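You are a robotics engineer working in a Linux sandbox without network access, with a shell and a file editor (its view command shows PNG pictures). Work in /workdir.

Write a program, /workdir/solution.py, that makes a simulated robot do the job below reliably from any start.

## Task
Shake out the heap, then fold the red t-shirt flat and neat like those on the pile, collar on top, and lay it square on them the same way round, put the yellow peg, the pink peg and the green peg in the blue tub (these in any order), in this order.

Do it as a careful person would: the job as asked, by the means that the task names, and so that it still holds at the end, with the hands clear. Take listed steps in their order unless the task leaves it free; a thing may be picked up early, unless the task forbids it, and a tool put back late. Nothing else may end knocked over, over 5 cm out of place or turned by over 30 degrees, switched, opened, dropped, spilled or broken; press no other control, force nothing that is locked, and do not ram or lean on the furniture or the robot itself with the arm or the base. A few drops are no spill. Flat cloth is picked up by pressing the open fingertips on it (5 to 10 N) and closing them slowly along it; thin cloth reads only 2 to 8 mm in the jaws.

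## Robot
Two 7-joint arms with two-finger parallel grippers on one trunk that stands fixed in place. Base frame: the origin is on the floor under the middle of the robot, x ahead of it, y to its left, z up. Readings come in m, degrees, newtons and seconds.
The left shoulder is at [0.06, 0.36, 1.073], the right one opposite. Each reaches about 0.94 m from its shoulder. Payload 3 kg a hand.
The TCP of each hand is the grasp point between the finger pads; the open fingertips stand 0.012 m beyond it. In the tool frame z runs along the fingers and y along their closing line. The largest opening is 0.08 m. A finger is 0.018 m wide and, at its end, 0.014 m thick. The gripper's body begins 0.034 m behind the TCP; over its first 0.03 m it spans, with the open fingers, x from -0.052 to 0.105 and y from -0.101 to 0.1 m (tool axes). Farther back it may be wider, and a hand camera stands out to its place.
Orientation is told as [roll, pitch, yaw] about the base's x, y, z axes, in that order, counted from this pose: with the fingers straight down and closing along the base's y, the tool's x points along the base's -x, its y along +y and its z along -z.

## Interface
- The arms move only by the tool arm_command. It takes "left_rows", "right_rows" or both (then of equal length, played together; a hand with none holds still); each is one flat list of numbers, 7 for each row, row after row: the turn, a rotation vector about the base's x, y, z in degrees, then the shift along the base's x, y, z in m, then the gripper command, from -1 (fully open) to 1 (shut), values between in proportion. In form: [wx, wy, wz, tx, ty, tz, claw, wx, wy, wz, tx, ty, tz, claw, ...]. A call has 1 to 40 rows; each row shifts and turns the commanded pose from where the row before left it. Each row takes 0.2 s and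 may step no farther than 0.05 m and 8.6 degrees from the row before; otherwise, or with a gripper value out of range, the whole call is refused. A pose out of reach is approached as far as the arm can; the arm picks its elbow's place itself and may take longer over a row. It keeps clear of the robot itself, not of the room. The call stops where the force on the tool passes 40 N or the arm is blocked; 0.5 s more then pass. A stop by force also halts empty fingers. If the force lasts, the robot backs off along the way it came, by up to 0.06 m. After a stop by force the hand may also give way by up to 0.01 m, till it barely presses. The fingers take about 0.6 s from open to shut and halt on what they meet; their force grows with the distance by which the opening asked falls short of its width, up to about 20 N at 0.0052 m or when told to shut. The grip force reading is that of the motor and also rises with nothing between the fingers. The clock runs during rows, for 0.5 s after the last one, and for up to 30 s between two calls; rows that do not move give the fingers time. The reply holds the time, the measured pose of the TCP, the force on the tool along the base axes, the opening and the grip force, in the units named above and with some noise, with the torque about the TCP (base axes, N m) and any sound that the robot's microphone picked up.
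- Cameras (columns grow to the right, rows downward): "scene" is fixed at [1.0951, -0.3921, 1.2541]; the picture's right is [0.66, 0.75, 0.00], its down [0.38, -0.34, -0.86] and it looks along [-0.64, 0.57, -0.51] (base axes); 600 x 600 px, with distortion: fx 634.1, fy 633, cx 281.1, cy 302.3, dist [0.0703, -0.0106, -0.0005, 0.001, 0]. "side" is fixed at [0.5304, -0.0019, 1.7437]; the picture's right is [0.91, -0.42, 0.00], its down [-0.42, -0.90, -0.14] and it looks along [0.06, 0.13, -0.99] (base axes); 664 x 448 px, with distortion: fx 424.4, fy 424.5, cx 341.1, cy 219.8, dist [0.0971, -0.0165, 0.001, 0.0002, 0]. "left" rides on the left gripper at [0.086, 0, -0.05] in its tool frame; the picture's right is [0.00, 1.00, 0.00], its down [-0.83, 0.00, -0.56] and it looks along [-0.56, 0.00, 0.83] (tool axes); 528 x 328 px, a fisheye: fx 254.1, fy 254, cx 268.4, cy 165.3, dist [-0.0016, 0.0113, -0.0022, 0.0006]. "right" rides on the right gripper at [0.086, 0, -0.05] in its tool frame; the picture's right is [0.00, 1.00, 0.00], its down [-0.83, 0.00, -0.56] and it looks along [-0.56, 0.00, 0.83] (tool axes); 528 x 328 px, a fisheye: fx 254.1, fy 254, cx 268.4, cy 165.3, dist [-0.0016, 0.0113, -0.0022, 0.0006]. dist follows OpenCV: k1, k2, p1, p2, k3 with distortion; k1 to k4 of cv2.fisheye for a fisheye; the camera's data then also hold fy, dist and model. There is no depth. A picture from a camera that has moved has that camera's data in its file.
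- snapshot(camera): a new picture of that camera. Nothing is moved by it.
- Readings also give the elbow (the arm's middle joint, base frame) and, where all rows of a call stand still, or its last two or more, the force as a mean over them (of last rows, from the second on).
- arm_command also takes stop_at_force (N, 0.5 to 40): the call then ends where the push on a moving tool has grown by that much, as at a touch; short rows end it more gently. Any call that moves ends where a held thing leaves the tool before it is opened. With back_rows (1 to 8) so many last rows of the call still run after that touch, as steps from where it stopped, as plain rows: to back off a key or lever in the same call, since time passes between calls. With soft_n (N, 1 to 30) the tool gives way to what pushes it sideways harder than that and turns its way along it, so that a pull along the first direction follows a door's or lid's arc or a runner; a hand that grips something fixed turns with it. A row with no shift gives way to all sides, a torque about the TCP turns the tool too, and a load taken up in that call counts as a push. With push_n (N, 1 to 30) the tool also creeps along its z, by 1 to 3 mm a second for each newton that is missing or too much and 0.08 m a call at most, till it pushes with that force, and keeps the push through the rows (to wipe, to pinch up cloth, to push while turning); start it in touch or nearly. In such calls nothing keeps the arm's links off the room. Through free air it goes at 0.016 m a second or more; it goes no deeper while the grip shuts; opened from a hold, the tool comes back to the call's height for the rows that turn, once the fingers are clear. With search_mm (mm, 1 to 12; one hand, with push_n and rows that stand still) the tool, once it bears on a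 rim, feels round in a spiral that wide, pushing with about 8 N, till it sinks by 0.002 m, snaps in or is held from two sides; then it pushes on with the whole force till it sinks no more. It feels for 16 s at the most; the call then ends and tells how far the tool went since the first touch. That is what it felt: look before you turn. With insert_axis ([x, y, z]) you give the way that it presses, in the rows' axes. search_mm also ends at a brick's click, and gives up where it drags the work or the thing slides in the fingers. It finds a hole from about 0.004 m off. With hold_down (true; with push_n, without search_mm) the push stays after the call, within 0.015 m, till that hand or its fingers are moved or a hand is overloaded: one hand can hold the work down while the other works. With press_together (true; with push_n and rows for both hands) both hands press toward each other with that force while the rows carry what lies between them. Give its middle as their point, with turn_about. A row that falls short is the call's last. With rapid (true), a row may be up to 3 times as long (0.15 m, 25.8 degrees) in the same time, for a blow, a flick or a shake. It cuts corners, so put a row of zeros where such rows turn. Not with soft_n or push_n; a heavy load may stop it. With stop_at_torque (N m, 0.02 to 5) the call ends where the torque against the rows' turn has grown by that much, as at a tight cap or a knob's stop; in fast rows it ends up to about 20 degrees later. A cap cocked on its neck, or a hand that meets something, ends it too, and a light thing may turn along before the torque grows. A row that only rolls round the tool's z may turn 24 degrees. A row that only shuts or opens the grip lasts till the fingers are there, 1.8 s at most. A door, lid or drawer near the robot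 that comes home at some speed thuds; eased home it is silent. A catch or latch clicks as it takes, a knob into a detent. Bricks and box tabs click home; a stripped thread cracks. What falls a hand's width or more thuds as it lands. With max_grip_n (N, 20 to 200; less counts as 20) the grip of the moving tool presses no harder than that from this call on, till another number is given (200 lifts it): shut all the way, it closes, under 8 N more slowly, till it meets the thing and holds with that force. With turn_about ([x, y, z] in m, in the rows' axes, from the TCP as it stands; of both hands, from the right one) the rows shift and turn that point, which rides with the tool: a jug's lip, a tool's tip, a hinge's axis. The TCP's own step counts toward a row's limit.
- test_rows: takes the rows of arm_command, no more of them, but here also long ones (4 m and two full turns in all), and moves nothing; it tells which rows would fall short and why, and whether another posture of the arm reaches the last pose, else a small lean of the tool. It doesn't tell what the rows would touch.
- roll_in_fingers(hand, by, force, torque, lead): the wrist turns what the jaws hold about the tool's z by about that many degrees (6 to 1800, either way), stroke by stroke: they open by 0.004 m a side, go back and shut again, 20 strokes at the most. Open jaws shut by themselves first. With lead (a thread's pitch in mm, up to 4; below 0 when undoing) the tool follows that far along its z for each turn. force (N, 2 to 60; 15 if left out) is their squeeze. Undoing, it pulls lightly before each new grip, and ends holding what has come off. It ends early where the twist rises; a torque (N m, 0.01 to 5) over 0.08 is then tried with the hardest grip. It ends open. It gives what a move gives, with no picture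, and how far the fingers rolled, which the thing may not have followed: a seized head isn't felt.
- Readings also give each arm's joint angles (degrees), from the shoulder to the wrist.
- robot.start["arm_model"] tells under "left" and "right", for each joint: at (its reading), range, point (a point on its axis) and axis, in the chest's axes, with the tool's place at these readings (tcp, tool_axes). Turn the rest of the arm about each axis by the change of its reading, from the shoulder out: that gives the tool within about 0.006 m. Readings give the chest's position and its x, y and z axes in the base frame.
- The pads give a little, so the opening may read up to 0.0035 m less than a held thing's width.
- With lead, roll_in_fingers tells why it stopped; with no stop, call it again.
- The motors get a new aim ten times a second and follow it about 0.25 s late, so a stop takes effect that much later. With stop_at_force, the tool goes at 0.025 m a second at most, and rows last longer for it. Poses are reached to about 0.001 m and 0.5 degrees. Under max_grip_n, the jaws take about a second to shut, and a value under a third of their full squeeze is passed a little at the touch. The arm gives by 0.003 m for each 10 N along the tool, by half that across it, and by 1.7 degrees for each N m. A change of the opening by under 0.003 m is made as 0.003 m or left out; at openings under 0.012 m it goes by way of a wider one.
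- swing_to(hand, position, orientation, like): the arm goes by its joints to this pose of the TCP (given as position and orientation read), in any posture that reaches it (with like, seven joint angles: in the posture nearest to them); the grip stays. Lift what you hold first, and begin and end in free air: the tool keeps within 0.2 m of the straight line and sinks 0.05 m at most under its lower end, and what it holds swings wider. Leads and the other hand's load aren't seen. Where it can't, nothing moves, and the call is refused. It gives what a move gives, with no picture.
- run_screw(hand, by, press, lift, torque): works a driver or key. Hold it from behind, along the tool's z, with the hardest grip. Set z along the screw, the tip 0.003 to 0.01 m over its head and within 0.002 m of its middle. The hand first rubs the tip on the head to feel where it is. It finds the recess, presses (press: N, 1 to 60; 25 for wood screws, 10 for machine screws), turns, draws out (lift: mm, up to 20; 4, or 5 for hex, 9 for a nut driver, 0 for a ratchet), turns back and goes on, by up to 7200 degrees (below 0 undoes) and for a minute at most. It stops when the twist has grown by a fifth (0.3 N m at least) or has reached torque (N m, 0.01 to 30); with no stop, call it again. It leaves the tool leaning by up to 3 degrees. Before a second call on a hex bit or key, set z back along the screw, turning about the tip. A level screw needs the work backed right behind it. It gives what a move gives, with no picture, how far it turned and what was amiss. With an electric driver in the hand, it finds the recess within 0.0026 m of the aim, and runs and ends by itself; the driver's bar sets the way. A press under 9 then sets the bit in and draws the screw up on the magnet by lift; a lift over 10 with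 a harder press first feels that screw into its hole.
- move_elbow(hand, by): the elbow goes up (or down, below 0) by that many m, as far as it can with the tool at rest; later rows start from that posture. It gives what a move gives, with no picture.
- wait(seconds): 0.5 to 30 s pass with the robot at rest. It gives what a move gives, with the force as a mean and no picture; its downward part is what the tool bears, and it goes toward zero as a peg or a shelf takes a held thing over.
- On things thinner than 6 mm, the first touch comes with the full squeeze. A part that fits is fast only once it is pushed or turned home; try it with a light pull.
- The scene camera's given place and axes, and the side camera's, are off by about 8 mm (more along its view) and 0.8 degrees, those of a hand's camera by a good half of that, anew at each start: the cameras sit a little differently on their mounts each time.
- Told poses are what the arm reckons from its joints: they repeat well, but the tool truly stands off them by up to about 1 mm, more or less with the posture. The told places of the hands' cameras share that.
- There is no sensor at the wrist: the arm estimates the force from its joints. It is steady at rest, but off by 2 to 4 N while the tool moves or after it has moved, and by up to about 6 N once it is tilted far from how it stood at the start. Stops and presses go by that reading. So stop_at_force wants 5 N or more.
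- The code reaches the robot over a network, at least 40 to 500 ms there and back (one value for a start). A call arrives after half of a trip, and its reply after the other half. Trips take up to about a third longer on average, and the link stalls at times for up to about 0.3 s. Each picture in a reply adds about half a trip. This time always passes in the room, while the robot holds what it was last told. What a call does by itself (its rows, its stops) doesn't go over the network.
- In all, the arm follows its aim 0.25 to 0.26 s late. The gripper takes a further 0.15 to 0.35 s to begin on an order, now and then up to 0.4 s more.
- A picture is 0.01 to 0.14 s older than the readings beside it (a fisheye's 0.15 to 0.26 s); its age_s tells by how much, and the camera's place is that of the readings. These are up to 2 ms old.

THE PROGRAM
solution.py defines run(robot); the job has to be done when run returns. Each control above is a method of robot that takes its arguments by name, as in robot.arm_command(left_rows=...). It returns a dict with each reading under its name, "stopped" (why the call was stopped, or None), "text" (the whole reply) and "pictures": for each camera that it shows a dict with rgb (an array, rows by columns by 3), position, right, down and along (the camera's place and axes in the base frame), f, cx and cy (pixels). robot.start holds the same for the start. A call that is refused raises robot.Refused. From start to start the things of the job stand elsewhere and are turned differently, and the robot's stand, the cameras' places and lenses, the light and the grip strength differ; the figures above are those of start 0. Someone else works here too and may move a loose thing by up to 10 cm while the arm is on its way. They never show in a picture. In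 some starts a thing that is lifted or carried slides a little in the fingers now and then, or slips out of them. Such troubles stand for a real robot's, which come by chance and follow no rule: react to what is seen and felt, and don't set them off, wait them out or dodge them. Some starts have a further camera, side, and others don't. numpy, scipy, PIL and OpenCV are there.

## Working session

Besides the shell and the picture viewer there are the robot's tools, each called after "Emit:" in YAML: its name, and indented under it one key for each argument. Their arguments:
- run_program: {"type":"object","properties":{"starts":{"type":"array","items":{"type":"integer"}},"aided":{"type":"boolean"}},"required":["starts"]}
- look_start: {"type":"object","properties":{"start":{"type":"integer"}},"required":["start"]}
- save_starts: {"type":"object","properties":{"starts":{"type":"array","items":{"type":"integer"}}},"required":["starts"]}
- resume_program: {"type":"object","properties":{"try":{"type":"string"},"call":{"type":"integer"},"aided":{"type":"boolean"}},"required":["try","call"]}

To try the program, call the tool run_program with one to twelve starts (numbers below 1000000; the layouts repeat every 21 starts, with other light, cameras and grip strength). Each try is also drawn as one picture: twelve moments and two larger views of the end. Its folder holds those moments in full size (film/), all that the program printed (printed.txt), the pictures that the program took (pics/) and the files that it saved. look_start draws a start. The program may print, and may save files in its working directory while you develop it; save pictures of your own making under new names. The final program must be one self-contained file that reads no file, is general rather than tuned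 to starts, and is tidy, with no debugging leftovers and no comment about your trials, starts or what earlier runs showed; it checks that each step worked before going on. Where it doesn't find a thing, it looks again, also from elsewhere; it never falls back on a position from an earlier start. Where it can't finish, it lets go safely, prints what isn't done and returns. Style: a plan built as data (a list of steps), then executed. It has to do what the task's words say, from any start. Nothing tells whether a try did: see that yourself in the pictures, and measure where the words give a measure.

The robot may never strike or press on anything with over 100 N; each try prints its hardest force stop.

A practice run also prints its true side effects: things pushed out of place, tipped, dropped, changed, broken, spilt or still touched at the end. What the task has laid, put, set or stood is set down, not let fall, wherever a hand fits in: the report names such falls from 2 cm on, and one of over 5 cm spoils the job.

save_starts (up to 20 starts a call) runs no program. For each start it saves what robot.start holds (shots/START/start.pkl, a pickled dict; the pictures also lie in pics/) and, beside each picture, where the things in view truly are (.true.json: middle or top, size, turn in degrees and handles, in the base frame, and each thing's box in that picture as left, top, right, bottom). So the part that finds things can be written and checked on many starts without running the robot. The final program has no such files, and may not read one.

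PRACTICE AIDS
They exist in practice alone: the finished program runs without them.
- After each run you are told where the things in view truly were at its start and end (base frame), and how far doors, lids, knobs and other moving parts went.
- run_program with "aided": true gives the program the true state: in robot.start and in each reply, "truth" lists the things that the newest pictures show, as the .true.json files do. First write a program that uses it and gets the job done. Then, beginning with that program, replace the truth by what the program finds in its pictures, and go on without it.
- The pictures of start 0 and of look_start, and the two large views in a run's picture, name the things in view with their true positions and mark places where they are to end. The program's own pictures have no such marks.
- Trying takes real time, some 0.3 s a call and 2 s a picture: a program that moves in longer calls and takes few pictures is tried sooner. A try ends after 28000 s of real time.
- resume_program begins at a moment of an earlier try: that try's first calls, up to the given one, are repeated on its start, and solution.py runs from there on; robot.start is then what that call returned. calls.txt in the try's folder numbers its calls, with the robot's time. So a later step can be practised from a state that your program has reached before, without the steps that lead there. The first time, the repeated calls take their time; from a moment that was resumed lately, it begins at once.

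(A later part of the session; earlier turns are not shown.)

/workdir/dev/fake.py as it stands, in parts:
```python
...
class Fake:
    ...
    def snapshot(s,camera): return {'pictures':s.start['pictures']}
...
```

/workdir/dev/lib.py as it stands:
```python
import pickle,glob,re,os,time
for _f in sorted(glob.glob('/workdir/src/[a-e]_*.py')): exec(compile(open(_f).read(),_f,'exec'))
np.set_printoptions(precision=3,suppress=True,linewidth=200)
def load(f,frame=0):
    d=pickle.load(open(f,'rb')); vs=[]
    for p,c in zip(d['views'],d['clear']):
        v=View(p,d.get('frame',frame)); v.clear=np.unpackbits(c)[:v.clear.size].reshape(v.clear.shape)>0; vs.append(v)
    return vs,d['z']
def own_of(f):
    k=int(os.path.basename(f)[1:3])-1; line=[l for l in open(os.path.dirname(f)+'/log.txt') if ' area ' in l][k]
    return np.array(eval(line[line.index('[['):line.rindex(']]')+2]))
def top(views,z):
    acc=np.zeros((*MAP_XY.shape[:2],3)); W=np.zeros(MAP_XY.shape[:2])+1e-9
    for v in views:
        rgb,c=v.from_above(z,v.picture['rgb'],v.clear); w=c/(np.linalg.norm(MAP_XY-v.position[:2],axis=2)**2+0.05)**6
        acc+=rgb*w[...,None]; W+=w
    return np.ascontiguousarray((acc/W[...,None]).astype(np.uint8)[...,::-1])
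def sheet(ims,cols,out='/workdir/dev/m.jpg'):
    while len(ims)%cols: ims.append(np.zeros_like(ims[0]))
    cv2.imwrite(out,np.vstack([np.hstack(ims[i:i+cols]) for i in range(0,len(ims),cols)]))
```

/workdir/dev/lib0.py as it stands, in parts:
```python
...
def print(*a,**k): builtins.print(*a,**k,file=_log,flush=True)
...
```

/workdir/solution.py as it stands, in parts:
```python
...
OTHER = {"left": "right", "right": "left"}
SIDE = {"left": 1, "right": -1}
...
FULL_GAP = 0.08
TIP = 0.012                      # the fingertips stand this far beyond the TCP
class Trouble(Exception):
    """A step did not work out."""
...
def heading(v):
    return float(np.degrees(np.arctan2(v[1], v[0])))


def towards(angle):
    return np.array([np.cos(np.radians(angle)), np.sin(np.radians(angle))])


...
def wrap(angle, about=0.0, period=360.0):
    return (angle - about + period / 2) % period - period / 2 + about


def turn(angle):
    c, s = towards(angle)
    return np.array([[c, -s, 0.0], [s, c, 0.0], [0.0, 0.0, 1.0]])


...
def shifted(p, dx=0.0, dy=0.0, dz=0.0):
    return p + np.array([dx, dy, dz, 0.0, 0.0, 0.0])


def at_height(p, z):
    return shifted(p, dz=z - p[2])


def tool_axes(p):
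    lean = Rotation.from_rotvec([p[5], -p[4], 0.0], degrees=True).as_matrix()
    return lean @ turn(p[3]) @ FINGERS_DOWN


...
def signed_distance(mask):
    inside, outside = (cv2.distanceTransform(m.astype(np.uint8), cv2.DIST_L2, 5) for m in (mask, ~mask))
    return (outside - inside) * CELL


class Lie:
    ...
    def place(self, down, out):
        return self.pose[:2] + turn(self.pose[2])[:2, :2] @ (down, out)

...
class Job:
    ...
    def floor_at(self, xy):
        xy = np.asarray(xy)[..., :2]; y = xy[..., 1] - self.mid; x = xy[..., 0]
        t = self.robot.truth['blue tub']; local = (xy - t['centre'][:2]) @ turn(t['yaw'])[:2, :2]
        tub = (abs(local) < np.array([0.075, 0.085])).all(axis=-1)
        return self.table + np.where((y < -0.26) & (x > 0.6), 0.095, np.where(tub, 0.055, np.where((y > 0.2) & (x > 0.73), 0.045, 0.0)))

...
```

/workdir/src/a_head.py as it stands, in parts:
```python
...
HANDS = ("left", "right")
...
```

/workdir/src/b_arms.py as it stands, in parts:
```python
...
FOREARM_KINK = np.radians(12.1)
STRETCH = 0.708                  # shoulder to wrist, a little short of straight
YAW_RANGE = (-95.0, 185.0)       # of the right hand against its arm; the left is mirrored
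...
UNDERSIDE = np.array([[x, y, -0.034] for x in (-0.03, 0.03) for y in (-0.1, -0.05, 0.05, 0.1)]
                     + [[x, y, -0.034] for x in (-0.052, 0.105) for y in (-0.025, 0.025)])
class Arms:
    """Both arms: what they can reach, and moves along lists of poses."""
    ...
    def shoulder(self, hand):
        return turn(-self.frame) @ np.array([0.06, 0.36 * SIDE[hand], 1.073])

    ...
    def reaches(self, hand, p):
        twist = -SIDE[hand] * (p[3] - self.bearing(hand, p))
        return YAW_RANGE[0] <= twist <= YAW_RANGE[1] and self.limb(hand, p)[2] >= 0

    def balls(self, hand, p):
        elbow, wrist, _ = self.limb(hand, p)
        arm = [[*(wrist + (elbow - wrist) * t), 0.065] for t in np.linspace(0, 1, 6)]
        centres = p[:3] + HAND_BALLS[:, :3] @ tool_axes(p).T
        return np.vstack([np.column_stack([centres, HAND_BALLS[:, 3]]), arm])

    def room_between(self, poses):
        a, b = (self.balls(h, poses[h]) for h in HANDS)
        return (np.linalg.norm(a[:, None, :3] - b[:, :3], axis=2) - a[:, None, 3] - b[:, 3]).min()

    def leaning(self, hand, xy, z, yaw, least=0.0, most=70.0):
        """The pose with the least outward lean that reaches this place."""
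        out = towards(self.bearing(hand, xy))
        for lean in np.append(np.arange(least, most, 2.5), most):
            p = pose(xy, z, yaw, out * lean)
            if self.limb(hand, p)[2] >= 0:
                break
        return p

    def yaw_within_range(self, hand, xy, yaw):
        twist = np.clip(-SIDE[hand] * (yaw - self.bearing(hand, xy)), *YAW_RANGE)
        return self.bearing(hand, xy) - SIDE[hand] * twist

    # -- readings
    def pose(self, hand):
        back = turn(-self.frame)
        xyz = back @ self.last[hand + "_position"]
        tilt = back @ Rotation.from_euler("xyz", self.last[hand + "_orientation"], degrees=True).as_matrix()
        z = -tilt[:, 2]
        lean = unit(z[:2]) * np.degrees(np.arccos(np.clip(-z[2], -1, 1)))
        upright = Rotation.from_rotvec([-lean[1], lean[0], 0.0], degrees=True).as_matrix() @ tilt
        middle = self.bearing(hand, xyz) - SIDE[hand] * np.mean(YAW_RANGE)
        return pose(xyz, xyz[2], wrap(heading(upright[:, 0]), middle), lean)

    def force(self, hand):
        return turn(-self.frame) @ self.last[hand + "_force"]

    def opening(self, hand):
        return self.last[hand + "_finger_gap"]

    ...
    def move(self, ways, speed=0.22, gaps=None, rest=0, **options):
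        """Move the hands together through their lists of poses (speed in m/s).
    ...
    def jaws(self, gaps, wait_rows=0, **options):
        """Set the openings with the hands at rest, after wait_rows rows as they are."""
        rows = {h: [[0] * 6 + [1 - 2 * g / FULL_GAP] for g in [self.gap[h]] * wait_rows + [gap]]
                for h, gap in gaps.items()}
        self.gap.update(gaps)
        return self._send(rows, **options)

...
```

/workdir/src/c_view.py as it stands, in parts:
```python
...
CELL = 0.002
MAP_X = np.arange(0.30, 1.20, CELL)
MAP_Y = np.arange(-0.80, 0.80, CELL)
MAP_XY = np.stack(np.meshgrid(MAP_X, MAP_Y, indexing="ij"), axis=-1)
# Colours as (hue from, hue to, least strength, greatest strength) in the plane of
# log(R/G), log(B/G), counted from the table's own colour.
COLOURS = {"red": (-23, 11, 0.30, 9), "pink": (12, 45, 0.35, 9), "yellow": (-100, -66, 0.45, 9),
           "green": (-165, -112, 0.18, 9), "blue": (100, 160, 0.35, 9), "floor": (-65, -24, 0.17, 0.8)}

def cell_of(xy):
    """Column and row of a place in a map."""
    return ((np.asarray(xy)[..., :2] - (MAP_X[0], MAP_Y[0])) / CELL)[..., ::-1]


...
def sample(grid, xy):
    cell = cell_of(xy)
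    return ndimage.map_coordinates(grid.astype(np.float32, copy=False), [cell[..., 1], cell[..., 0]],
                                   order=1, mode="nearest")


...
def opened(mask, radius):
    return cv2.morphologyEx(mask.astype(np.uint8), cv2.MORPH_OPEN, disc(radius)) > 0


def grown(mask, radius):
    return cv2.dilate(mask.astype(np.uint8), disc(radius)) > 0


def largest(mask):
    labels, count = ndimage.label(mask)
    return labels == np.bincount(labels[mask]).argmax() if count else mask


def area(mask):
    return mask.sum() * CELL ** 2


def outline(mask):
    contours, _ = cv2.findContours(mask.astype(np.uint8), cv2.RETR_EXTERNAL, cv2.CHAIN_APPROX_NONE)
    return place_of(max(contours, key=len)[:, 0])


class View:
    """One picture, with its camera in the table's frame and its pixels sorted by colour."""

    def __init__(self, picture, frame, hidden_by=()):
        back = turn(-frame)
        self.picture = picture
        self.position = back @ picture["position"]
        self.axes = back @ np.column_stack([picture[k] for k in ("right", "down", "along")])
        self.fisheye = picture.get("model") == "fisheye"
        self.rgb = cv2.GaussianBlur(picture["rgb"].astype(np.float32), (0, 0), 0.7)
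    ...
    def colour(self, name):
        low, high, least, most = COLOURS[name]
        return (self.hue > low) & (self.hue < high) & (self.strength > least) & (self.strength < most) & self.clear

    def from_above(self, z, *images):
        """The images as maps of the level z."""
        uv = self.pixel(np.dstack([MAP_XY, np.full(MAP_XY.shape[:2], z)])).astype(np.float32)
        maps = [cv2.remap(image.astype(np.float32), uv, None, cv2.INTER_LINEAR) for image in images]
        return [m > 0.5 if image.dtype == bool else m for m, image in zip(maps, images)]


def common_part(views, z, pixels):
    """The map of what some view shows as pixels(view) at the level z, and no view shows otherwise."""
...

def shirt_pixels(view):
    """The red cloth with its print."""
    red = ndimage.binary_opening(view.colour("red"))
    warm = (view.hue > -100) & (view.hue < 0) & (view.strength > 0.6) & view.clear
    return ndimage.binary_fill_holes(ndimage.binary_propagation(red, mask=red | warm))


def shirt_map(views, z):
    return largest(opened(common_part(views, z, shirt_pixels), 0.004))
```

```bash
cd /workdir && cat > dev/t_edge.py <<'EOF'
exec(open('/workdir/dev/lib.py').read())
ims=[]
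for n in (0,5,9,16,30,37,25,10):
    s=pickle.load(open(f'/workdir/shots/{n}/start.pkl','rb'))
    vs=[View(s['pictures'][h],0) for h in HANDS]
    im=top(vs,0.74); fl=common_part(vs,0.74,lambda v:v.colour('floor'))
    cs,_=cv2.findContours(opened(fl,0.004).astype(np.uint8),cv2.RETR_LIST,cv2.CHAIN_APPROX_NONE); cv2.drawContours(im,cs,-1,(0,255,255),1)
    ims.append(cv2.resize(im[::-1,::-1],None,fx=0.65,fy=0.65,interpolation=cv2.INTER_AREA))
sheet(ims,3)
EOF
python3 dev/t_edge.py
```

```text
(no output)
```

View /workdir/dev/m.jpg

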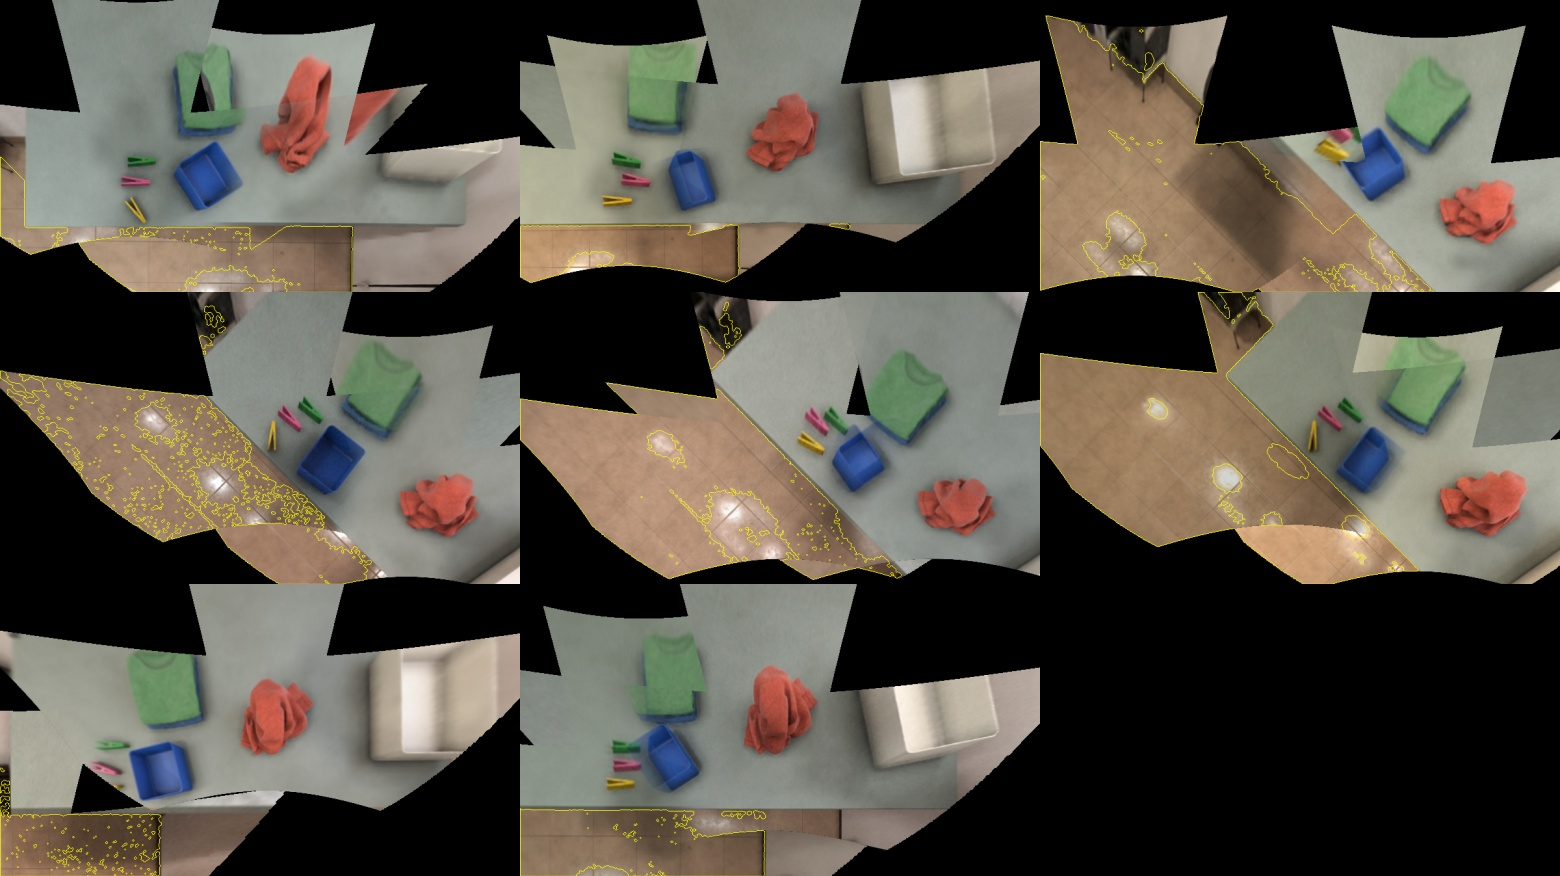

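```bash
cd /workdir && cat > dev/t_bask.py <<'EOF'
exec(open('/workdir/dev/lib.py').read())
ims=[]
for f in sorted(glob.glob('runs/009_start*/v01_heap.pkl'))[:8]:
    vs,z=load(f); v=vs[0]
    warm=cv2.GaussianBlur(v.chroma[...,0]-v.chroma[...,1],(0,0),1.5); rg=cv2.GaussianBlur(v.chroma[...,0],(0,0),1.5)
    w,r,c=v.from_above(0.74,warm,rg,v.clear)
    im=top([v],0.74); im2=cv2.applyColorMap(np.clip((r+0.1)/0.4*255,0,255).astype(np.uint8),cv2.COLORMAP_JET); im2[~c]=0
    ims+= [x[60:380,40:640][::-1,::-1][::,::] for x in (im,im2)]
ims=[cv2.resize(np.ascontiguousarray(i),None,fx=0.66,fy=0.66,interpolation=cv2.INTER_AREA) for i in ims]
sheet(ims,4)
EOF
python3 dev/t_bask.py
```

```text
(no output)
```

View /workdir/dev/m.jpg

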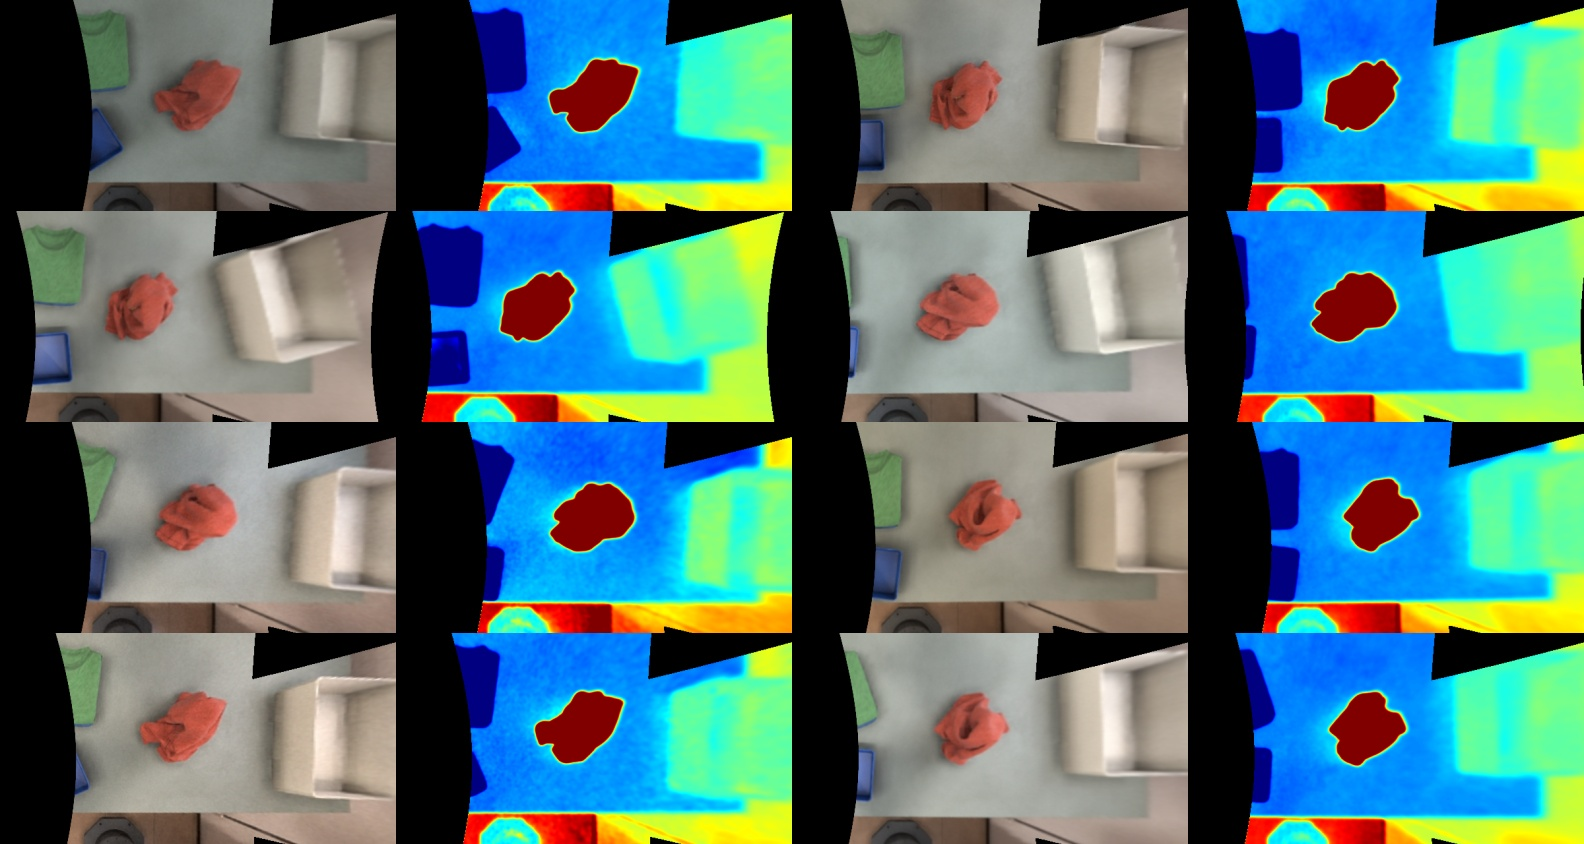

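```bash
cd /workdir && mkdir -p old && cp -r src old/src_v1 && cp mk.sh old/mk_v1.sh && python3 - <<'EOF'
import re
p='src/b_arms.py'; s=open(p).read()
s=s.replace('''        arm = [[*(wrist + (elbow - wrist) * t), 0.065] for t in np.linspace(0, 1, 6)]
''','''        arm = [[*(wrist + (elbow - wrist) * t), ARM_RADIUS] for t in np.linspace(0, 1, 6)]
''')
s=s.replace('''    def balls(self, hand, p):
        elbow''','''    def balls(self, hand, p):
        """Balls that cover the hand and, in the last six, the forearm."""
        elbow''')
s=s.replace('''        a, b = (self.balls(h, poses[h]) for h in HANDS)
''','''        """How much nearer the arms could come before the robot holds them apart."""
        a, b = (self.balls(h, poses[h]) for h in HANDS)
        a[-6:, 3] += ARM_MARGIN
        b[-6:, 3] += ARM_MARGIN
''')
s=s.replace('''STRETCH = 0.708 ''','''ARM_RADIUS, ARM_MARGIN = 0.065, 0.035
STRETCH = 0.708 ''')
s=s.replace('''    def leaning(self, hand, xy, z, yaw, least=0.0, most=70.0):
        """The pose with the least outward lean that reaches this place."""
        out = towards(self.bearing(hand, xy))
        for lean in np.append(np.arange(least, most, 2.5), most):
            p = pose(xy, z, yaw, out * lean)
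''','''    def leaning(self, hand, xy, z, yaw, least=0.0, besides=(0.0, 0.0), out=None):
        """The pose that reaches this place with the least lean outward (or to the heading out)."""
        out = towards(self.bearing(hand, xy) if out is None else out)
        for lean in np.arange(least, 71.0, 2.5):
            p = pose(xy, z, yaw, out * lean + besides)
''')
s=s.replace('''    def yaw_within_range(self, hand, xy, yaw):
        twist = np.clip(-SIDE[hand] * (yaw - self.bearing(hand, xy)), *YAW_RANGE)
        return self.bearing(hand, xy) - SIDE[hand] * twist
''','''    def unwound(self, hand, xy, yaw):
        """The same heading, counted from the middle of the wrist's range."""
        return wrap(yaw, self.bearing(hand, xy) - SIDE[hand] * np.mean(YAW_RANGE))

    def yaw_within_range(self, hand, xy, yaw):
        bearing = self.bearing(hand, xy)
        return bearing - SIDE[hand] * np.clip(-SIDE[hand] * (self.unwound(hand, xy, yaw) - bearing), *YAW_RANGE)
''')
s=s.replace('''        middle = self.bearing(hand, xyz) - SIDE[hand] * np.mean(YAW_RANGE)
        return pose(xyz, xyz[2], wrap(heading(upright[:, 0]), middle), lean)
''','''        return pose(xyz, xyz[2], self.unwound(hand, xyz, heading(upright[:, 0])), lean)
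''')
s=s.replace('''    def force(self, hand):
        return turn(-self.frame) @ self.last[hand + "_force"]

''','')
s=s.replace('''        return YAW_RANGE[0] <= twist <= YAW_RANGE[1] and''','''        return YAW_RANGE[0] - 0.1 <= twist <= YAW_RANGE[1] + 0.1 and''')
open(p,'w').write(s)

p='src/c_view.py'; s=open(p).read()
s=s.replace('''           "green": (-165, -112, 0.18, 9), "blue": (100, 160, 0.35, 9), "floor": (-65, -24, 0.17, 0.8)}''','''           "green": (-165, -112, 0.18, 9), "blue": (100, 160, 0.35, 9)}''')
s=s.replace('''# Colours as (hue from, hue to, least strength, greatest strength) in the plane of
# log(R/G), log(B/G), counted from the table's own colour.
COLOURS = {"red": (-23, 11, 0.30, 9), "pink": (12, 45, 0.35, 9), "yellow": (-100, -66, 0.45, 9),
           "green": (-165, -112, 0.18, 9), "blue": (100, 160, 0.35, 9)}''','''# Colours as (hue from, hue to, least strength) in the plane of log(R/G), log(B/G),
# counted from the table's own colour.
COLOURS = {"red": (-23, 11, 0.30), "pink": (12, 45, 0.35), "yellow": (-100, -66, 0.45),
           "green": (-165, -112, 0.18), "blue": (100, 160, 0.35)}''')
s=s.replace('''        low, high, least, most = COLOURS[name]
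        return (self.hue > low) & (self.hue < high) & (self.strength > least) & (self.strength < most) & self.clear
''','''        low, high, least = COLOURS[name]
        return (self.hue > low) & (self.hue < high) & (self.strength > least) & self.clear

    def redness(self, low, high):
        """The pixels that are redder than the table by so much: pale things, too, stand out by this."""
        red = cv2.GaussianBlur(self.chroma[..., 0], (0, 0), 1.5)
        return (red > low) & (red < high) & self.clear
''')
s=s.replace('''def outline(mask):
    contours''','''def pieces(mask):
    labels, count = ndimage.label(mask)
    return [labels == k + 1 for k in range(count)]


def middle(mask):
    return MAP_XY[mask].mean(axis=0)


def outline(mask):
    contours''')
s=s.replace('''class View:
''','''def rectangle(mask, near):
    """Middle, heading (within 45 degrees of near) and size of the least rectangle round a mask."""
    centre, size, angle = cv2.minAreaRect(outline(mask).astype(np.float32) * 1000)
    if abs(wrap(angle - near, period=180)) > 45:
        size, angle = size[::-1], angle + 90
    return np.array(centre) / 1000, wrap(angle, near, 180), np.array(size) / 1000


def long_axis(mask):
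    return heading(np.linalg.eigh(np.cov(MAP_XY[mask].T))[1][:, 1])


def rim_points(centre, angle, size):
    """Points all round a rectangle."""
    t = np.linspace(-0.5, 0.5, 9)
    own = np.array([p for k in t for p in ((k, -0.5), (k, 0.5), (-0.5, k), (0.5, k))]) * size
    return centre + own @ turn(angle)[:2, :2].T


class View:
''')
s=s.replace('''def shirt_pixels(view):''','''def footprint(views, low, high, pixels):
    """The map of a thing with upright sides between two levels."""
    return common_part(views, low, pixels) & common_part(views, high, pixels)


def near_edge(views, z):
    """Heading and distance of the straight line that has the table beyond it and none before it."""
    off, on = (sum(view.from_above(z, view.redness(*limits))[0].astype(np.float32) for view in views)
               for limits in ((0.05, 9.0), (-0.05, 0.05)))
    distances, along = np.arange(0.3, 0.8, CELL), np.arange(-0.6, 0.6, 0.01)

    def best(angle):
        xy = distances[:, None, None] * towards(angle) + along[:, None] * towards(angle + 90)
        before, beyond = (sample(np.pad(grid[1:-1, 1:-1], 1), xy) for grid in (off, on))
        score = sum((np.roll(before, k, axis=0) * np.roll(beyond, -k, axis=0)).sum(axis=1) for k in (1, 2, 3, 5))
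        return score[5:-5].max(), angle, distances[5 + score[5:-5].argmax()]

    rough = max(best(angle) for angle in range(-60, 61, 2))[1]
    score, angle, distance = max(best(rough + more) for more in np.arange(-1.5, 1.6, 0.25))
    if score < 60:
        raise Trouble("the table's edge is not to be seen")
    return angle, distance


def shirt_pixels(view):''')
open(p,'w').write(s)
EOF
cat > src/e_station.py <<'EOF'


# ------------------------------------------------------------------- station

USUAL_TABLE_TOP = 0.74           # good enough to look by, until the top has been felt
BASKET_HEIGHT, TUB_HEIGHT, PILE_HEIGHT, STACK_HEIGHT = 0.09, 0.05, 0.042, 0.075
TUB_SIZE, PILE_SIZE = np.array([0.14, 0.12]), np.array([0.229, 0.189])


class Station:
    """The robot at its table: what it has seen there, and how it keeps clear of it."""

    def __init__(self, robot):
        self.robot, self.arms = robot, Arms(robot)
        self.top = USUAL_TABLE_TOP
        self.edge = None
        self.lane = None             # right and left bound of the free stretch round the heap
        self.things = {}             # name: (map, height)
        self.heights = np.zeros(MAP_XY.shape[:2], np.float32)
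        self.views = []

    @property
    def mid(self):
        return float(np.mean(self.lane))

    # -- looking

    def view(self, camera):
        picture = self.robot.snapshot(camera=camera)["pictures"][camera]
        in_the_way = [self.arms.balls(h, self.arms.pose(h)) for h in HANDS if h != camera]
        return View(picture, self.arms.frame, np.vstack(in_the_way))

    def lookout(self, hand):
        return self.arms.leaning(hand, (self.edge + 0.16, self.mid + 0.2 * SIDE[hand]), self.top + 0.43, -90 * SIDE[hand])

    def aside(self, hand):
        return pose((self.edge + 0.03, self.mid + 0.36 * SIDE[hand]), self.top + 0.38, -60 * SIDE[hand])

    def look(self, hands=HANDS):
        """Look at the lane from its sides; returns the map of the shirt."""
        self.arms.move({h: self.lookout(h) for h in hands}, speed=0.24, gaps=dict.fromkeys(hands, FULL_GAP), rest=1)
        self.views = [self.view(h) for h in hands]
        mask = shirt_map(self.views, self.top + 0.006)
        dump('look', self, mask)  #dev
        return mask

    def look_over(self, hand, xy, yaw, height=0.36):
        """Look down on a place with one hand."""
        p = self.arms.leaning(hand, np.asarray(xy) - 0.3 * height * towards(yaw), self.top + height, yaw)
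        self.arms.move({hand: p}, rest=1)
        self.views = [self.view(hand)]
        dump('over', self)  #dev
        return self.views

    # -- keeping clear

    def chart(self, name, mask, height):
        self.things[name] = mask, height
        self.heights = np.max([grown(m, 0.012) * np.float32(h) for m, h in self.things.values()], axis=0)

    def free(self, xy):
        """Whether these places are on the bare table."""
        return (sample(self.heights, xy) == 0) & (np.asarray(xy)[..., 0] > self.edge + 0.012)

    def clears(self, p):
        under = p[:3] + UNDERSIDE @ tool_axes(p).T
        return (under[:, 2] > self.top + sample(self.heights, under) + 0.004).all()

    def leaves_room(self, hand, p, room=0.01):
        return self.arms.room_between({hand: p, OTHER[hand]: self.arms.pose(OTHER[hand])}) > room

    def grasp_poses(self, hand, xy, z, axis, slack=0):
        """Poses, best first with their costs, that close across the axis give or take slack degrees."""
        found = []
        tilts = sorted(itertools.product((0, -10, 10, -18, 18, -24, -30), (0, 4, -4, 8, -8, 13, -13)),
                       key=lambda tilt: abs(tilt[0]) / 20 + abs(tilt[1]) / 7)
        for off, flip in itertools.product(range(-slack, slack + 1, 15), (0, 180)):
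            yaw = self.arms.unwound(hand, xy, axis + off + flip)
            for pitch, roll in tilts:
                p = pose(xy, z, yaw, towards(yaw) * pitch + towards(yaw + 90) * roll)
                if self.arms.reaches(hand, p) and self.clears(p):
                    found.append((abs(off) / 45 + abs(pitch) / 20 + abs(roll) / 7 + abs(yaw + 60 * SIDE[hand]) / 120, p))
                    break
        return sorted(found, key=lambda f: f[0])

    # -- survey

    def find_table(self):
        arms = self.arms
        arms.frame = 0.0
        arms.move({h: pose((0.42, 0.22 * SIDE[h]), self.top + 0.46, 0.0) for h in HANDS},
                  gaps=dict.fromkeys(HANDS, FULL_GAP), rest=1)
        self.views = [self.view(h) for h in HANDS]
        dump('first', self)  #dev
        arms.frame, self.edge = near_edge(self.views, self.top)
        heap = shirt_map([View(view.picture, arms.frame) for view in self.views], self.top + 0.02)
        if area(heap) < 0.005:
            heap = shirt_map([self.view("scene")], self.top + 0.03)
        if area(heap) < 0.005:
            raise Trouble("the red t-shirt is not to be seen")
        self.lane = middle(heap)[1] + np.array([-0.3, 0.3])
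        note('TABLE', arms.frame, self.edge, self.lane)  #dev

    def find_lane(self):
        """Chart what stands to either side of the shirt; returns the map of the shirt."""
        shirt = self.look()
        on_table = MAP_XY[..., 0] > self.edge + 0.02
        self.things.clear()
        basket = common_part(self.views, self.top, lambda view: view.redness(0.045, 0.25))
        self.chart("basket", grown(opened(basket & on_table, 0.04), 0.008), BASKET_HEIGHT)
        low = common_part(self.views, self.top, lambda view: view.colour("green") | view.colour("blue"))
        self.chart("low things", opened(low & on_table, 0.01), TUB_HEIGHT)
        taken = MAP_Y[np.any([mask[MAP_X < self.edge + 0.38] for mask, _ in self.things.values()], axis=(0, 1))]
        self.lane = np.array([taken[taken < self.mid].max(initial=self.mid - 0.3),
                              taken[taken > self.mid].min(initial=self.mid + 0.3)])
        note('LANE', self.lane, self.lane[1] - self.lane[0])  #dev
        return shirt

    def feel_top(self, shirt):
        arms = self.arms
        places = MAP_XY[~grown(shirt | (self.heights > 0), 0.11) & (MAP_XY[..., 0] > self.edge + 0.03)]
        xy = places[np.linalg.norm(places - (self.edge, self.mid - 0.1), axis=1).argmin()]
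        p = arms.leaning("right", xy, self.top + TIP + 0.04, 90.0)
        arms.move({"right": [shifted(p, dz=0.12), p]}, gaps={"right": 0.02})
        if not arms.move({"right": shifted(p, dz=-0.08)}, speed=0.025, stop_at_force=6):
            raise Trouble("the table's top was not felt")
        self.top = arms.pose("right")[2] - TIP
        note('TOP', self.top)  #dev
        arms.move({"right": shifted(p, dz=0.12)})


def survey(station):
    station.find_table()
    station.feel_top(station.find_lane())
EOF
cat > src/h_pegs.py <<'EOF'


# ---------------------------------------------------------------------- pegs

PEG_LENGTH, PEG_HEIGHT = 0.084, 0.018
PEG_GAP = 0.04                   # the jaws' opening on the way down to a peg


def nearest_hand(station, xy):
    return min(HANDS, key=lambda h: np.linalg.norm(xy - station.arms.shoulder(h)[:2]))


def tub_in(station, views):
    """Middle and heading of the tub's long side, or None; charts it."""
    blue = footprint(views, station.top + 0.002, station.top + TUB_HEIGHT,
                     lambda view: ndimage.binary_fill_holes(view.colour("blue")))
    mask = largest(opened(blue, 0.025))
    if not 0.75 < area(mask) / TUB_SIZE.prod() < 1.25:
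        return None
    centre, angle, size = rectangle(mask, 0.0)
    note('TUB', centre, angle, size, truth('blue tub', station))  #dev
    station.chart("tub", mask, TUB_HEIGHT)
    return centre, angle if size[0] > size[1] else angle + 90


def peg_in(station, views, colour):
    """The map of this peg, or None."""
    mask = footprint(views, station.top + 0.004, station.top + PEG_HEIGHT - 0.002, lambda view: view.colour(colour))
    cloth = grown(opened(mask, 0.02), 0.02) | shirt_map(views, station.top + PEG_HEIGHT / 2)
    found = [m for m in pieces(grown(opened(mask & ~cloth, 0.002), 0.004)) if 0.001 < area(m) < 0.006]
    return max(found, key=area, default=None)


def look_for(station, hand, finder, what, near):
    """Look at a place, then from other sides of it, till the finder gives something."""
    for shift, height in (((0, 0), 0.33), ((0, 0.12), 0.45), ((0, -0.15), 0.45), ((0.1, 0), 0.45)):
        found = finder(station.look_over(hand, near + shift, -90 * SIDE[hand], height))
        if found is not None:
            return found
    raise Trouble(f"the {what} is not to be seen")


def peg_grasp(station, hand, peg, others):
    """The pose that takes a peg across its middle, or as near to that as its neighbours allow."""
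    centre, axis, _ = rectangle(peg, long_axis(peg))
    room = signed_distance(others | (station.heights > 0) & ~grown(peg, 0.004))
    options = []
    for along in (0.0, -0.01, 0.01, -0.02, 0.02, -0.028, 0.028):
        xy = centre + along * towards(axis)
        fingers = xy + np.outer((-1, 1), towards(axis + 90)) * (PEG_GAP / 2 + 0.007)
        crowding = max(0.0, 0.016 - sample(room, fingers).min())
        options += [(cost + 30 * abs(along) + 200 * crowding, p)
                    for cost, p in station.grasp_poses(hand, xy, station.top + TIP + 0.005, axis, slack=15)]
    if not options:
        raise Trouble("no hand fits round the peg")
    return min(options, key=lambda option: option[0])[1]


def lies_in(tub, peg):
    return (np.abs((middle(peg) - tub[0]) @ turn(tub[1])[:2, :2]) < TUB_SIZE / 2 - 0.008).all()


def put_peg(station, colour):
    arms = station.arms
    guess = np.array([station.edge + 0.12, station.lane[1] + 0.14])
    hand = nearest_hand(station, guess)
    arms.move({OTHER[hand]: station.aside(OTHER[hand]), hand: at_height(arms.pose(hand), station.top + 0.33)},
              gaps={hand: FULL_GAP})
    station.things.pop("low things", None)
    for _ in range(6):
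        tub = look_for(station, hand, lambda views: tub_in(station, views), "tub", guess)
        peg = peg_in(station, station.views, colour)
        if peg is None:
            peg = look_for(station, hand, lambda views: peg_in(station, views, colour), colour + " peg", guess)
        note('PEG', colour, rectangle(peg, long_axis(peg)), truth(colour + ' peg', station))  #dev
        if lies_in(tub, peg):
            return
        others = [m for m in (peg_in(station, station.views, c) for c in PEGS if c != colour) if m is not None]
        try:
            carry_peg(station, hand, colour, peg, tub, others)
        except Trouble as trouble:
            print(f"The {colour} peg needs another go: {trouble}")
            arms.jaws({hand: PEG_GAP})
        arms.move({hand: at_height(arms.pose(hand), station.top + 0.14)})
        arms.gap[hand] = FULL_GAP
    raise Trouble(f"the {colour} peg is not in the tub")


def carry_peg(station, hand, colour, peg, tub, others):
    arms, top = station.arms, station.top
    crowd = np.any([np.zeros_like(peg), *others], axis=0)
    p = peg_grasp(station, hand, peg, crowd)
    arms.move({hand: at_height(p, top + 0.14)}, rest=1)
    for _ in range(3):
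        station.views = [station.view(hand)]; dump('hover', station)  #dev
        peg = peg_in(station, [station.view(hand)], colour)
        if peg is None:
            raise Trouble("it has gone from where it lay")
        aimed, p = p, peg_grasp(station, hand, peg, crowd)
        note('PEG near', rectangle(peg, long_axis(peg)), p)  #dev
        if np.linalg.norm(p[:2] - aimed[:2]) < 0.015:
            break
        arms.move({hand: at_height(p, top + 0.14)}, rest=1)
    arms.move({hand: [at_height(p, top + 0.11), shifted(p, dz=0.03)]}, gaps={hand: PEG_GAP}, speed=0.12)
    if arms.move({hand: p}, speed=0.025, stop_at_force=6) and arms.pose(hand)[2] > p[2] + 0.006:
        raise Trouble("the fingers met something on the way down")
    arms.jaws({hand: 0.0})
    if arms.opening(hand) < 0.006:
        raise Trouble("the fingers closed on nothing")

    # The pegs lie side by side across the tub; the first two go to its ends.
    centre, angle = tub
    taken = [(middle(m) - centre) @ towards(angle) for m in others if lies_in(tub, m)]
    spot = max((0.028, -0.028, 0.0), key=lambda s: min((abs(s - t) for t in taken), default=0))
    off_middle = (p[:2] - middle(peg)) @ towards(p[3])
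    yaw = arms.unwound(hand, centre, wrap(angle + 90, -70 * SIDE[hand], 180))
    crowded = any(abs(spot - t) < 0.045 for t in taken)
    lean = turn(yaw - p[3])[:2, :2] @ p[4:]
    q = pose(centre + spot * towards(angle) + off_middle * towards(yaw), p[2] + (0.018 if crowded else 0.008), yaw, lean)
    while not station.clears(q):
        q[2] += 0.002
    arms.move({hand: [at_height(p, top + 0.09), at_height(q, top + 0.09), at_height(q, top + 0.075)]}, speed=0.12)
    width = arms.opening(hand)
    if width < 0.006:
        raise Trouble("it slipped out of the fingers")
    touched = arms.move({hand: q}, speed=0.025, stop_at_force=6)
    if touched and arms.pose(hand)[2] > top + 0.05:
        arms.move({hand: [at_height(q, top + 0.09), at_height(p, top + 0.09), shifted(p, dz=0.003)]}, speed=0.1)
        raise Trouble("it met the tub's rim")
    arms.jaws({hand: width + 0.012})
EOF
cat > dev/devlog.py <<'EOF'


import time, pickle, traceback
_log=open('log.txt','w'); _t0=time.time(); _n=[0]; _spy=[None]
np.set_printoptions(precision=3,suppress=True,linewidth=200)
def note(*a): print(*a,file=_log,flush=True)
def truth(name,st):
    t=_spy[0].truth.get(name)
    if t is None: return None
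    return 'truly', turn(-st.arms.frame)@t['centre'], t.get('yaw',0)-st.arms.frame
class Spy:
    def __init__(s,r): s.r=r; s.start=r.start; s.Refused=r.Refused; s.n=0; s.truth={t['name']:t for t in r.start.get('truth',[])}; s.t=r.start['time_s']; _spy[0]=s
    def __getattr__(s,name):
        def f(**k):
            r=getattr(s.r,name)(**k); s.n+=1
            s.truth.update({t['name']:t for t in r.get('truth',[])})
            if 'left_position' in r:
                s.t=r['time_s']
                o={a:b for a,b in k.items() if 'rows' not in a}
                note(f"  #{s.n} t={r['time_s']} w={time.time()-_t0:.0f} {o or ''}",*[f"{h[0].upper()}{np.array(r[h+'_position'])}{np.array(r[h+'_orientation']).round().astype(int)}F{np.array(r[h+'_force'])} {r[h+'_finger_gap']*1000:.1f}mm {r[h+'_grip_force']}N" for h in HANDS if h+'_rows' in k or name!='arm_command'],(r['stopped'] or '')[:120], r['text'].split('time_s')[0][:240].strip() if not r['stopped'] else '')
            return r
        return f
    def own(s):
        t=s.truth.get('small red t-shirt')
        return None if t is None else np.array(t['own_corners']+[t['neck']])
def shot(st,tag):
    _n[0]+=1; v=st.robot.snapshot(camera='scene')['pictures']['scene']; cv2.imwrite(f'v{_n[0]:02d}_{tag}.jpg',v['rgb'][...,::-1])
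def dump(tag,st,mask=None):
    _n[0]+=1; name=f'v{_n[0]:02d}_{tag}'; views=st.views; z=st.top+0.006; own=_spy[0].own()
    if own is not None: own=own@turn(st.arms.frame)
    note('DUMP',name,'call',_spy[0].n,'' if mask is None else f'area {area(mask):.4f}')
    pickle.dump(dict(views=[v.picture for v in views],clear=[np.packbits(v.clear) for v in views],z=z,frame=st.arms.frame,own=own,truth=_spy[0].truth,edge=st.edge,lane=st.lane),open(name+'.pkl','wb'))
    acc=np.zeros((*MAP_XY.shape[:2],3)); W=np.zeros(MAP_XY.shape[:2])+1e-9
    for v in views:
        rgb,c=v.from_above(z,v.picture['rgb'],v.clear); w=c/(np.linalg.norm(MAP_XY-v.position[:2],axis=2)**2+0.05)**6
        acc+=rgb*w[...,None]; W+=w
    im=np.ascontiguousarray((acc/W[...,None]).astype(np.uint8)[...,::-1])
    if mask is not None and mask.any(): cv2.polylines(im,[cell_of(outline(mask)).astype(np.int32)],True,(255,255,255),1)
    cv2.drawContours(im,cv2.findContours((st.heights>0).astype(np.uint8),cv2.RETR_LIST,cv2.CHAIN_APPROX_NONE)[0],-1,(0,200,255),1)
    if own is not None and mask is not None:
        for p in own: cv2.circle(im,tuple(int(x) for x in cell_of(np.array(p))),4,(255,255,0),1)
    cv2.imwrite(name+'.jpg',im[50:400,190:720][::-1,::-1])
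EOF
cat > mk.sh <<'EOF'
#!/bin/bash
# mk.sh [extra dev files]  -> dev build;  mk.sh final -> tidy build
cd /workdir
if [ "$1" = final ]; then cat src/*.py | grep -v '#dev$' > solution.py; else cat src/*.py dev/devlog.py "$@" > solution.py; fi
python3 -m py_compile solution.py
EOF
cat > dev/f1.py <<'EOF'

PEGS = ("yellow", "pink", "green")
def run(robot):
    st = Station(Spy(robot))
    try:
        survey(st)
        st.arms.move({'right': st.aside('right')})
        st.look_over(nearest_hand(st, np.array([0.85, st.mid + 0.35])), (0.86, st.mid + 0.35), 0.0)
        for c in PEGS: put_peg(st, c)
    except Exception as e:
        note('TROUBLE', traceback.format_exc()); print(repr(e))
EOF
./mk.sh dev/f1.py; cat dev/fake.py; python3 dev/fake.py 5; cut -c1-220 /tmp/fake/log.txt | head -40
```

```text
"""dry run: a robot that just integrates the rows and returns saved pictures"""
import pickle,sys,json,runpy,os,numpy as np
from scipy.spatial.transform import Rotation as Rot
class Fake:
    class Refused(Exception): pass
    def __init__(s,n):
        s.start=pickle.load(open(f'/workdir/shots/{n}/start.pkl','rb')); s.start['truth']=json.load(open(f'/workdir/shots/{n}/pics/000_side.true.json'))['things']; s.s=dict(s.start)
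    def arm_command(s,**k):
        for h in('left','right'):
            if h+'_rows' in k:
                r=np.array(k[h+'_rows']).reshape(-1,7); m=3 if k.get('rapid') else 1
                assert len(r)<=40 and np.linalg.norm(r[:,:3],axis=1).max()<=8.6*m and np.linalg.norm(r[:,3:6],axis=1).max()<=0.05*m and abs(r[:,6]).max()<=1,r
                R=Rot.from_euler('xyz',s.s[h+'_orientation'],degrees=True)
                for w in r: R=Rot.from_rotvec(w[:3],degrees=True)*R
                s.s[h+'_orientation']=R.as_euler('xyz',degrees=True); s.s[h+'_position']=np.array(s.s[h+'_position'])+r[:,3:6].sum(0); s.s[h+'_finger_gap']=max(0.003,(1-r[-1,6])*0.04); n=len(r)
        s.s['time_s']=round(s.s['time_s']+n*.2+.7,1)
        return dict(s.s)
    def wait(s,seconds): return dict(s.s)
    def snapshot(s,camera): return {'pictures':s.start['pictures']}
os.makedirs('/tmp/fake',exist_ok=True); os.chdir('/tmp/fake')
runpy.run_path('/workdir/solution.py')['run'](Fake(int(sys.argv[1])))
Trouble("the table's top was not felt")
  #1 t=2.5 w=0  L[0.42 0.22 1.2 ][0 0 0]F[0. 0. 0.] 80.0mm 0.0N R[ 0.42 -0.22  1.2 ][0 0 0]F[0. 0. 0.] 80.0mm 0.1N  
DUMP v01_first call 3 
TABLE 0.0 0.5140000000000002 [-0.313  0.287]
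  #4 t=5.8 w=1  L[0.674 0.187 1.17 ][  0   0 -90]F[0. 0. 0.] 80.0mm 0.0N R[ 0.674 -0.213  1.17 ][ 0  0 90]F[0. 0. 0.] 80.0mm 0.1N  
DUMP v02_look call 6 area 0.0313
LANE [-0.236  0.2  ] 0.4360000000000004
  #7 t=8.5 w=2  R[ 0.546 -0.118  0.792][ 0  0 90]F[0. 0. 0.] 20.0mm 0.1N  
  #8 t=12.4 w=2 {'stop_at_force': 6} R[ 0.546 -0.118  0.712][ 0  0 90]F[0. 0. 0.] 20.0mm 0.1N  
TROUBLE Traceback (most recent call last):
  File "/workdir/solution.py", line 811, in run
    survey(st)
    ~~~~~~^^^^
  File "/workdir/solution.py", line 633, in survey
    station.feel_top(station.find_lane())
    ~~~~~~~~~~~~~~~~^^^^^^^^^^^^^^^^^^^^^
  File "/workdir/solution.py", line 625, in feel_top
    raise Trouble("the table's top was not felt")
<run_path>.Trouble: the table's top was not felt
```

```bash
cd /workdir && python3 - <<'EOF'
p='dev/fake.py'; s=open(p).read()
s=s.replace("""        s.s['time_s']=round""","""        s.s['stopped']=None
        for h in('left','right'):
            if 'stop_at_force' in k and s.s[h+'_position'][2]<0.752: s.s[h+'_position'][2]=0.752; s.s['stopped']='as much as was asked'
        s.s['time_s']=round""").replace("max(0.003,(1-r[-1,6])*0.04)","max(0.008,(1-r[-1,6])*0.04)")
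open(p,'w').write(s)
EOF
python3 dev/fake.py 5; cut -c1-220 /tmp/fake/log.txt | head -40
```

```text
Trouble('the yellow peg is not in the tub')
  #1 t=2.5 w=0  L[0.42 0.22 1.2 ][0 0 0]F[0. 0. 0.] 80.0mm 0.0N R[ 0.42 -0.22  1.2 ][0 0 0]F[0. 0. 0.] 80.0mm 0.1N  
DUMP v01_first call 3 
TABLE 0.0 0.5140000000000002 [-0.313  0.287]
  #4 t=5.8 w=1  L[0.674 0.187 1.17 ][  0   0 -90]F[0. 0. 0.] 80.0mm 0.0N R[ 0.674 -0.213  1.17 ][ 0  0 90]F[0. 0. 0.] 80.0mm 0.1N  
DUMP v02_look call 6 area 0.0313
LANE [-0.236  0.2  ] 0.4360000000000004
  #7 t=8.5 w=1  R[ 0.546 -0.118  0.792][ 0  0 90]F[0. 0. 0.] 20.0mm 0.1N  
  #8 t=12.4 w=1 {'stop_at_force': 6} R[ 0.546 -0.118  0.752][ 0  0 90]F[0. 0. 0.] 20.0mm 0.1N as much as was asked 
TOP 0.74
  #9 t=13.9 w=1  R[ 0.546 -0.118  0.912][ 0  0 90]F[0. 0. 0.] 20.0mm 0.1N  
  #10 t=16.2 w=1  R[ 0.544 -0.378  1.12 ][ 0  0 60]F[0. 0. 0.] 20.0mm 0.1N  
  #11 t=19.5 w=1  L[0.752 0.332 1.1  ][0 0 0]F[0. 0. 0.] 80.0mm 0.0N  
DUMP v03_over call 12 
  #13 t=20.4 w=1  L[0.752 0.332 1.07 ][0 0 0]F[0. 0. 0.] 80.0mm 0.0N R[ 0.544 -0.378  1.12 ][ 0  0 60]F[0. 0. 0.] 20.0mm 0.1N  
  #14 t=23.7 w=1  L[0.634 0.439 1.07 ][  0   0 -90]F[0. 0. 0.] 80.0mm 0.0N  
DUMP v04_over call 15 
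TUB [0.631 0.266] 18.43494987487793 [0.135 0.121] ('truly', array([0.624, 0.276, 0.765]), np.float64(-72.0))
PEG yellow (array([0.571, 0.498]), 86.18592834472656, array([0.091, 0.032])) ('truly', array([0.57 , 0.5  , 0.749]), np.float64(-91.0))
  #16 t=25.6 w=2  L[0.571 0.498 0.88 ][  0   0 -94]F[0. 0. 0.] 80.0mm 0.0N  
DUMP v05_hover call 17 
PEG near (array([0.571, 0.498]), 86.18592834472656, array([0.091, 0.032])) [  0.571   0.498   0.757 -93.814   0.     -0.   ]
  #19 t=27.3 w=2  L[0.571 0.498 0.787][  0   0 -94]F[0. 0. 0.] 40.0mm 0.0N  
  #20 t=29.2 w=2 {'stop_at_force': 6} L[0.571 0.498 0.757][  0   0 -94]F[0. 0. 0.] 40.0mm 0.0N  
  #21 t=30.1 w=2  L[0.571 0.498 0.757][  0   0 -94]F[0. 0. 0.] 8.0mm 0.0N  
  #22 t=34.0 w=2  L[0.659 0.271 0.815][  0   0 -72]F[0. 0. 0.] 8.0mm 0.0N  
  #23 t=36.7 w=2 {'stop_at_force': 6} L[0.659 0.271 0.765][  0   0 -72]F[0. 0. 0.] 8.0mm 0.0N  
  #24 t=37.6 w=2  L[0.659 0.271 0.765][  0   0 -72]F[0. 0. 0.] 20.0mm 0.0N  
  #25 t=38.9 w=2  L[0.659 0.271 0.88 ][  0   0 -72]F[0. 0. 0.] 20.0mm 0.0N  
  #26 t=41.0 w=2  L[0.634 0.439 1.07 ][  0   0 -90]F[0. 0. 0.] 80.0mm 0.0N  
DUMP v06_over call 27 
TUB [0.631 0.266] 18.43494987487793 [0.135 0.121] ('truly', array([0.624, 0.276, 0.765]), np.float64(-72.0))
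PEG yellow (array([0.571, 0.498]), 86.18592834472656, array([0.091, 0.032])) ('truly', array([0.57 , 0.5  , 0.749]), np.float64(-91.0))
  #28 t=42.9 w=3  L[0.571 0.498 0.88 ][  0   0 -94]F[0. 0. 0.] 80.0mm 0.0N  
DUMP v07_hover call 29 
PEG near (array([0.571, 0.498]), 86.18592834472656, array([0.091, 0.032])) [  0.571   0.498   0.757 -93.814   0.     -0.   ]
  #31 t=44.6 w=3  L[0.571 0.498 0.787][  0   0 -94]F[0. 0. 0.] 40.0mm 0.0N  
  #32 t=46.5 w=3 {'stop_at_force': 6} L[0.571 0.498 0.757][  0   0 -94]F[0. 0. 0.] 40.0mm 0.0N  
  #33 t=47.4 w=3  L[0.571 0.498 0.757][  0   0 -94]F[0. 0. 0.] 8.0mm 0.0N  
  #34 t=51.3 w=3  L[0.659 0.271 0.815][  0   0 -72]F[0. 0. 0.] 8.0mm 0.0N  
  #35 t=54.0 w=3 {'stop_at_force': 6} L[0.659 0.271 0.765][  0   0 -72]F[0. 0. 0.] 8.0mm 0.0N  
```

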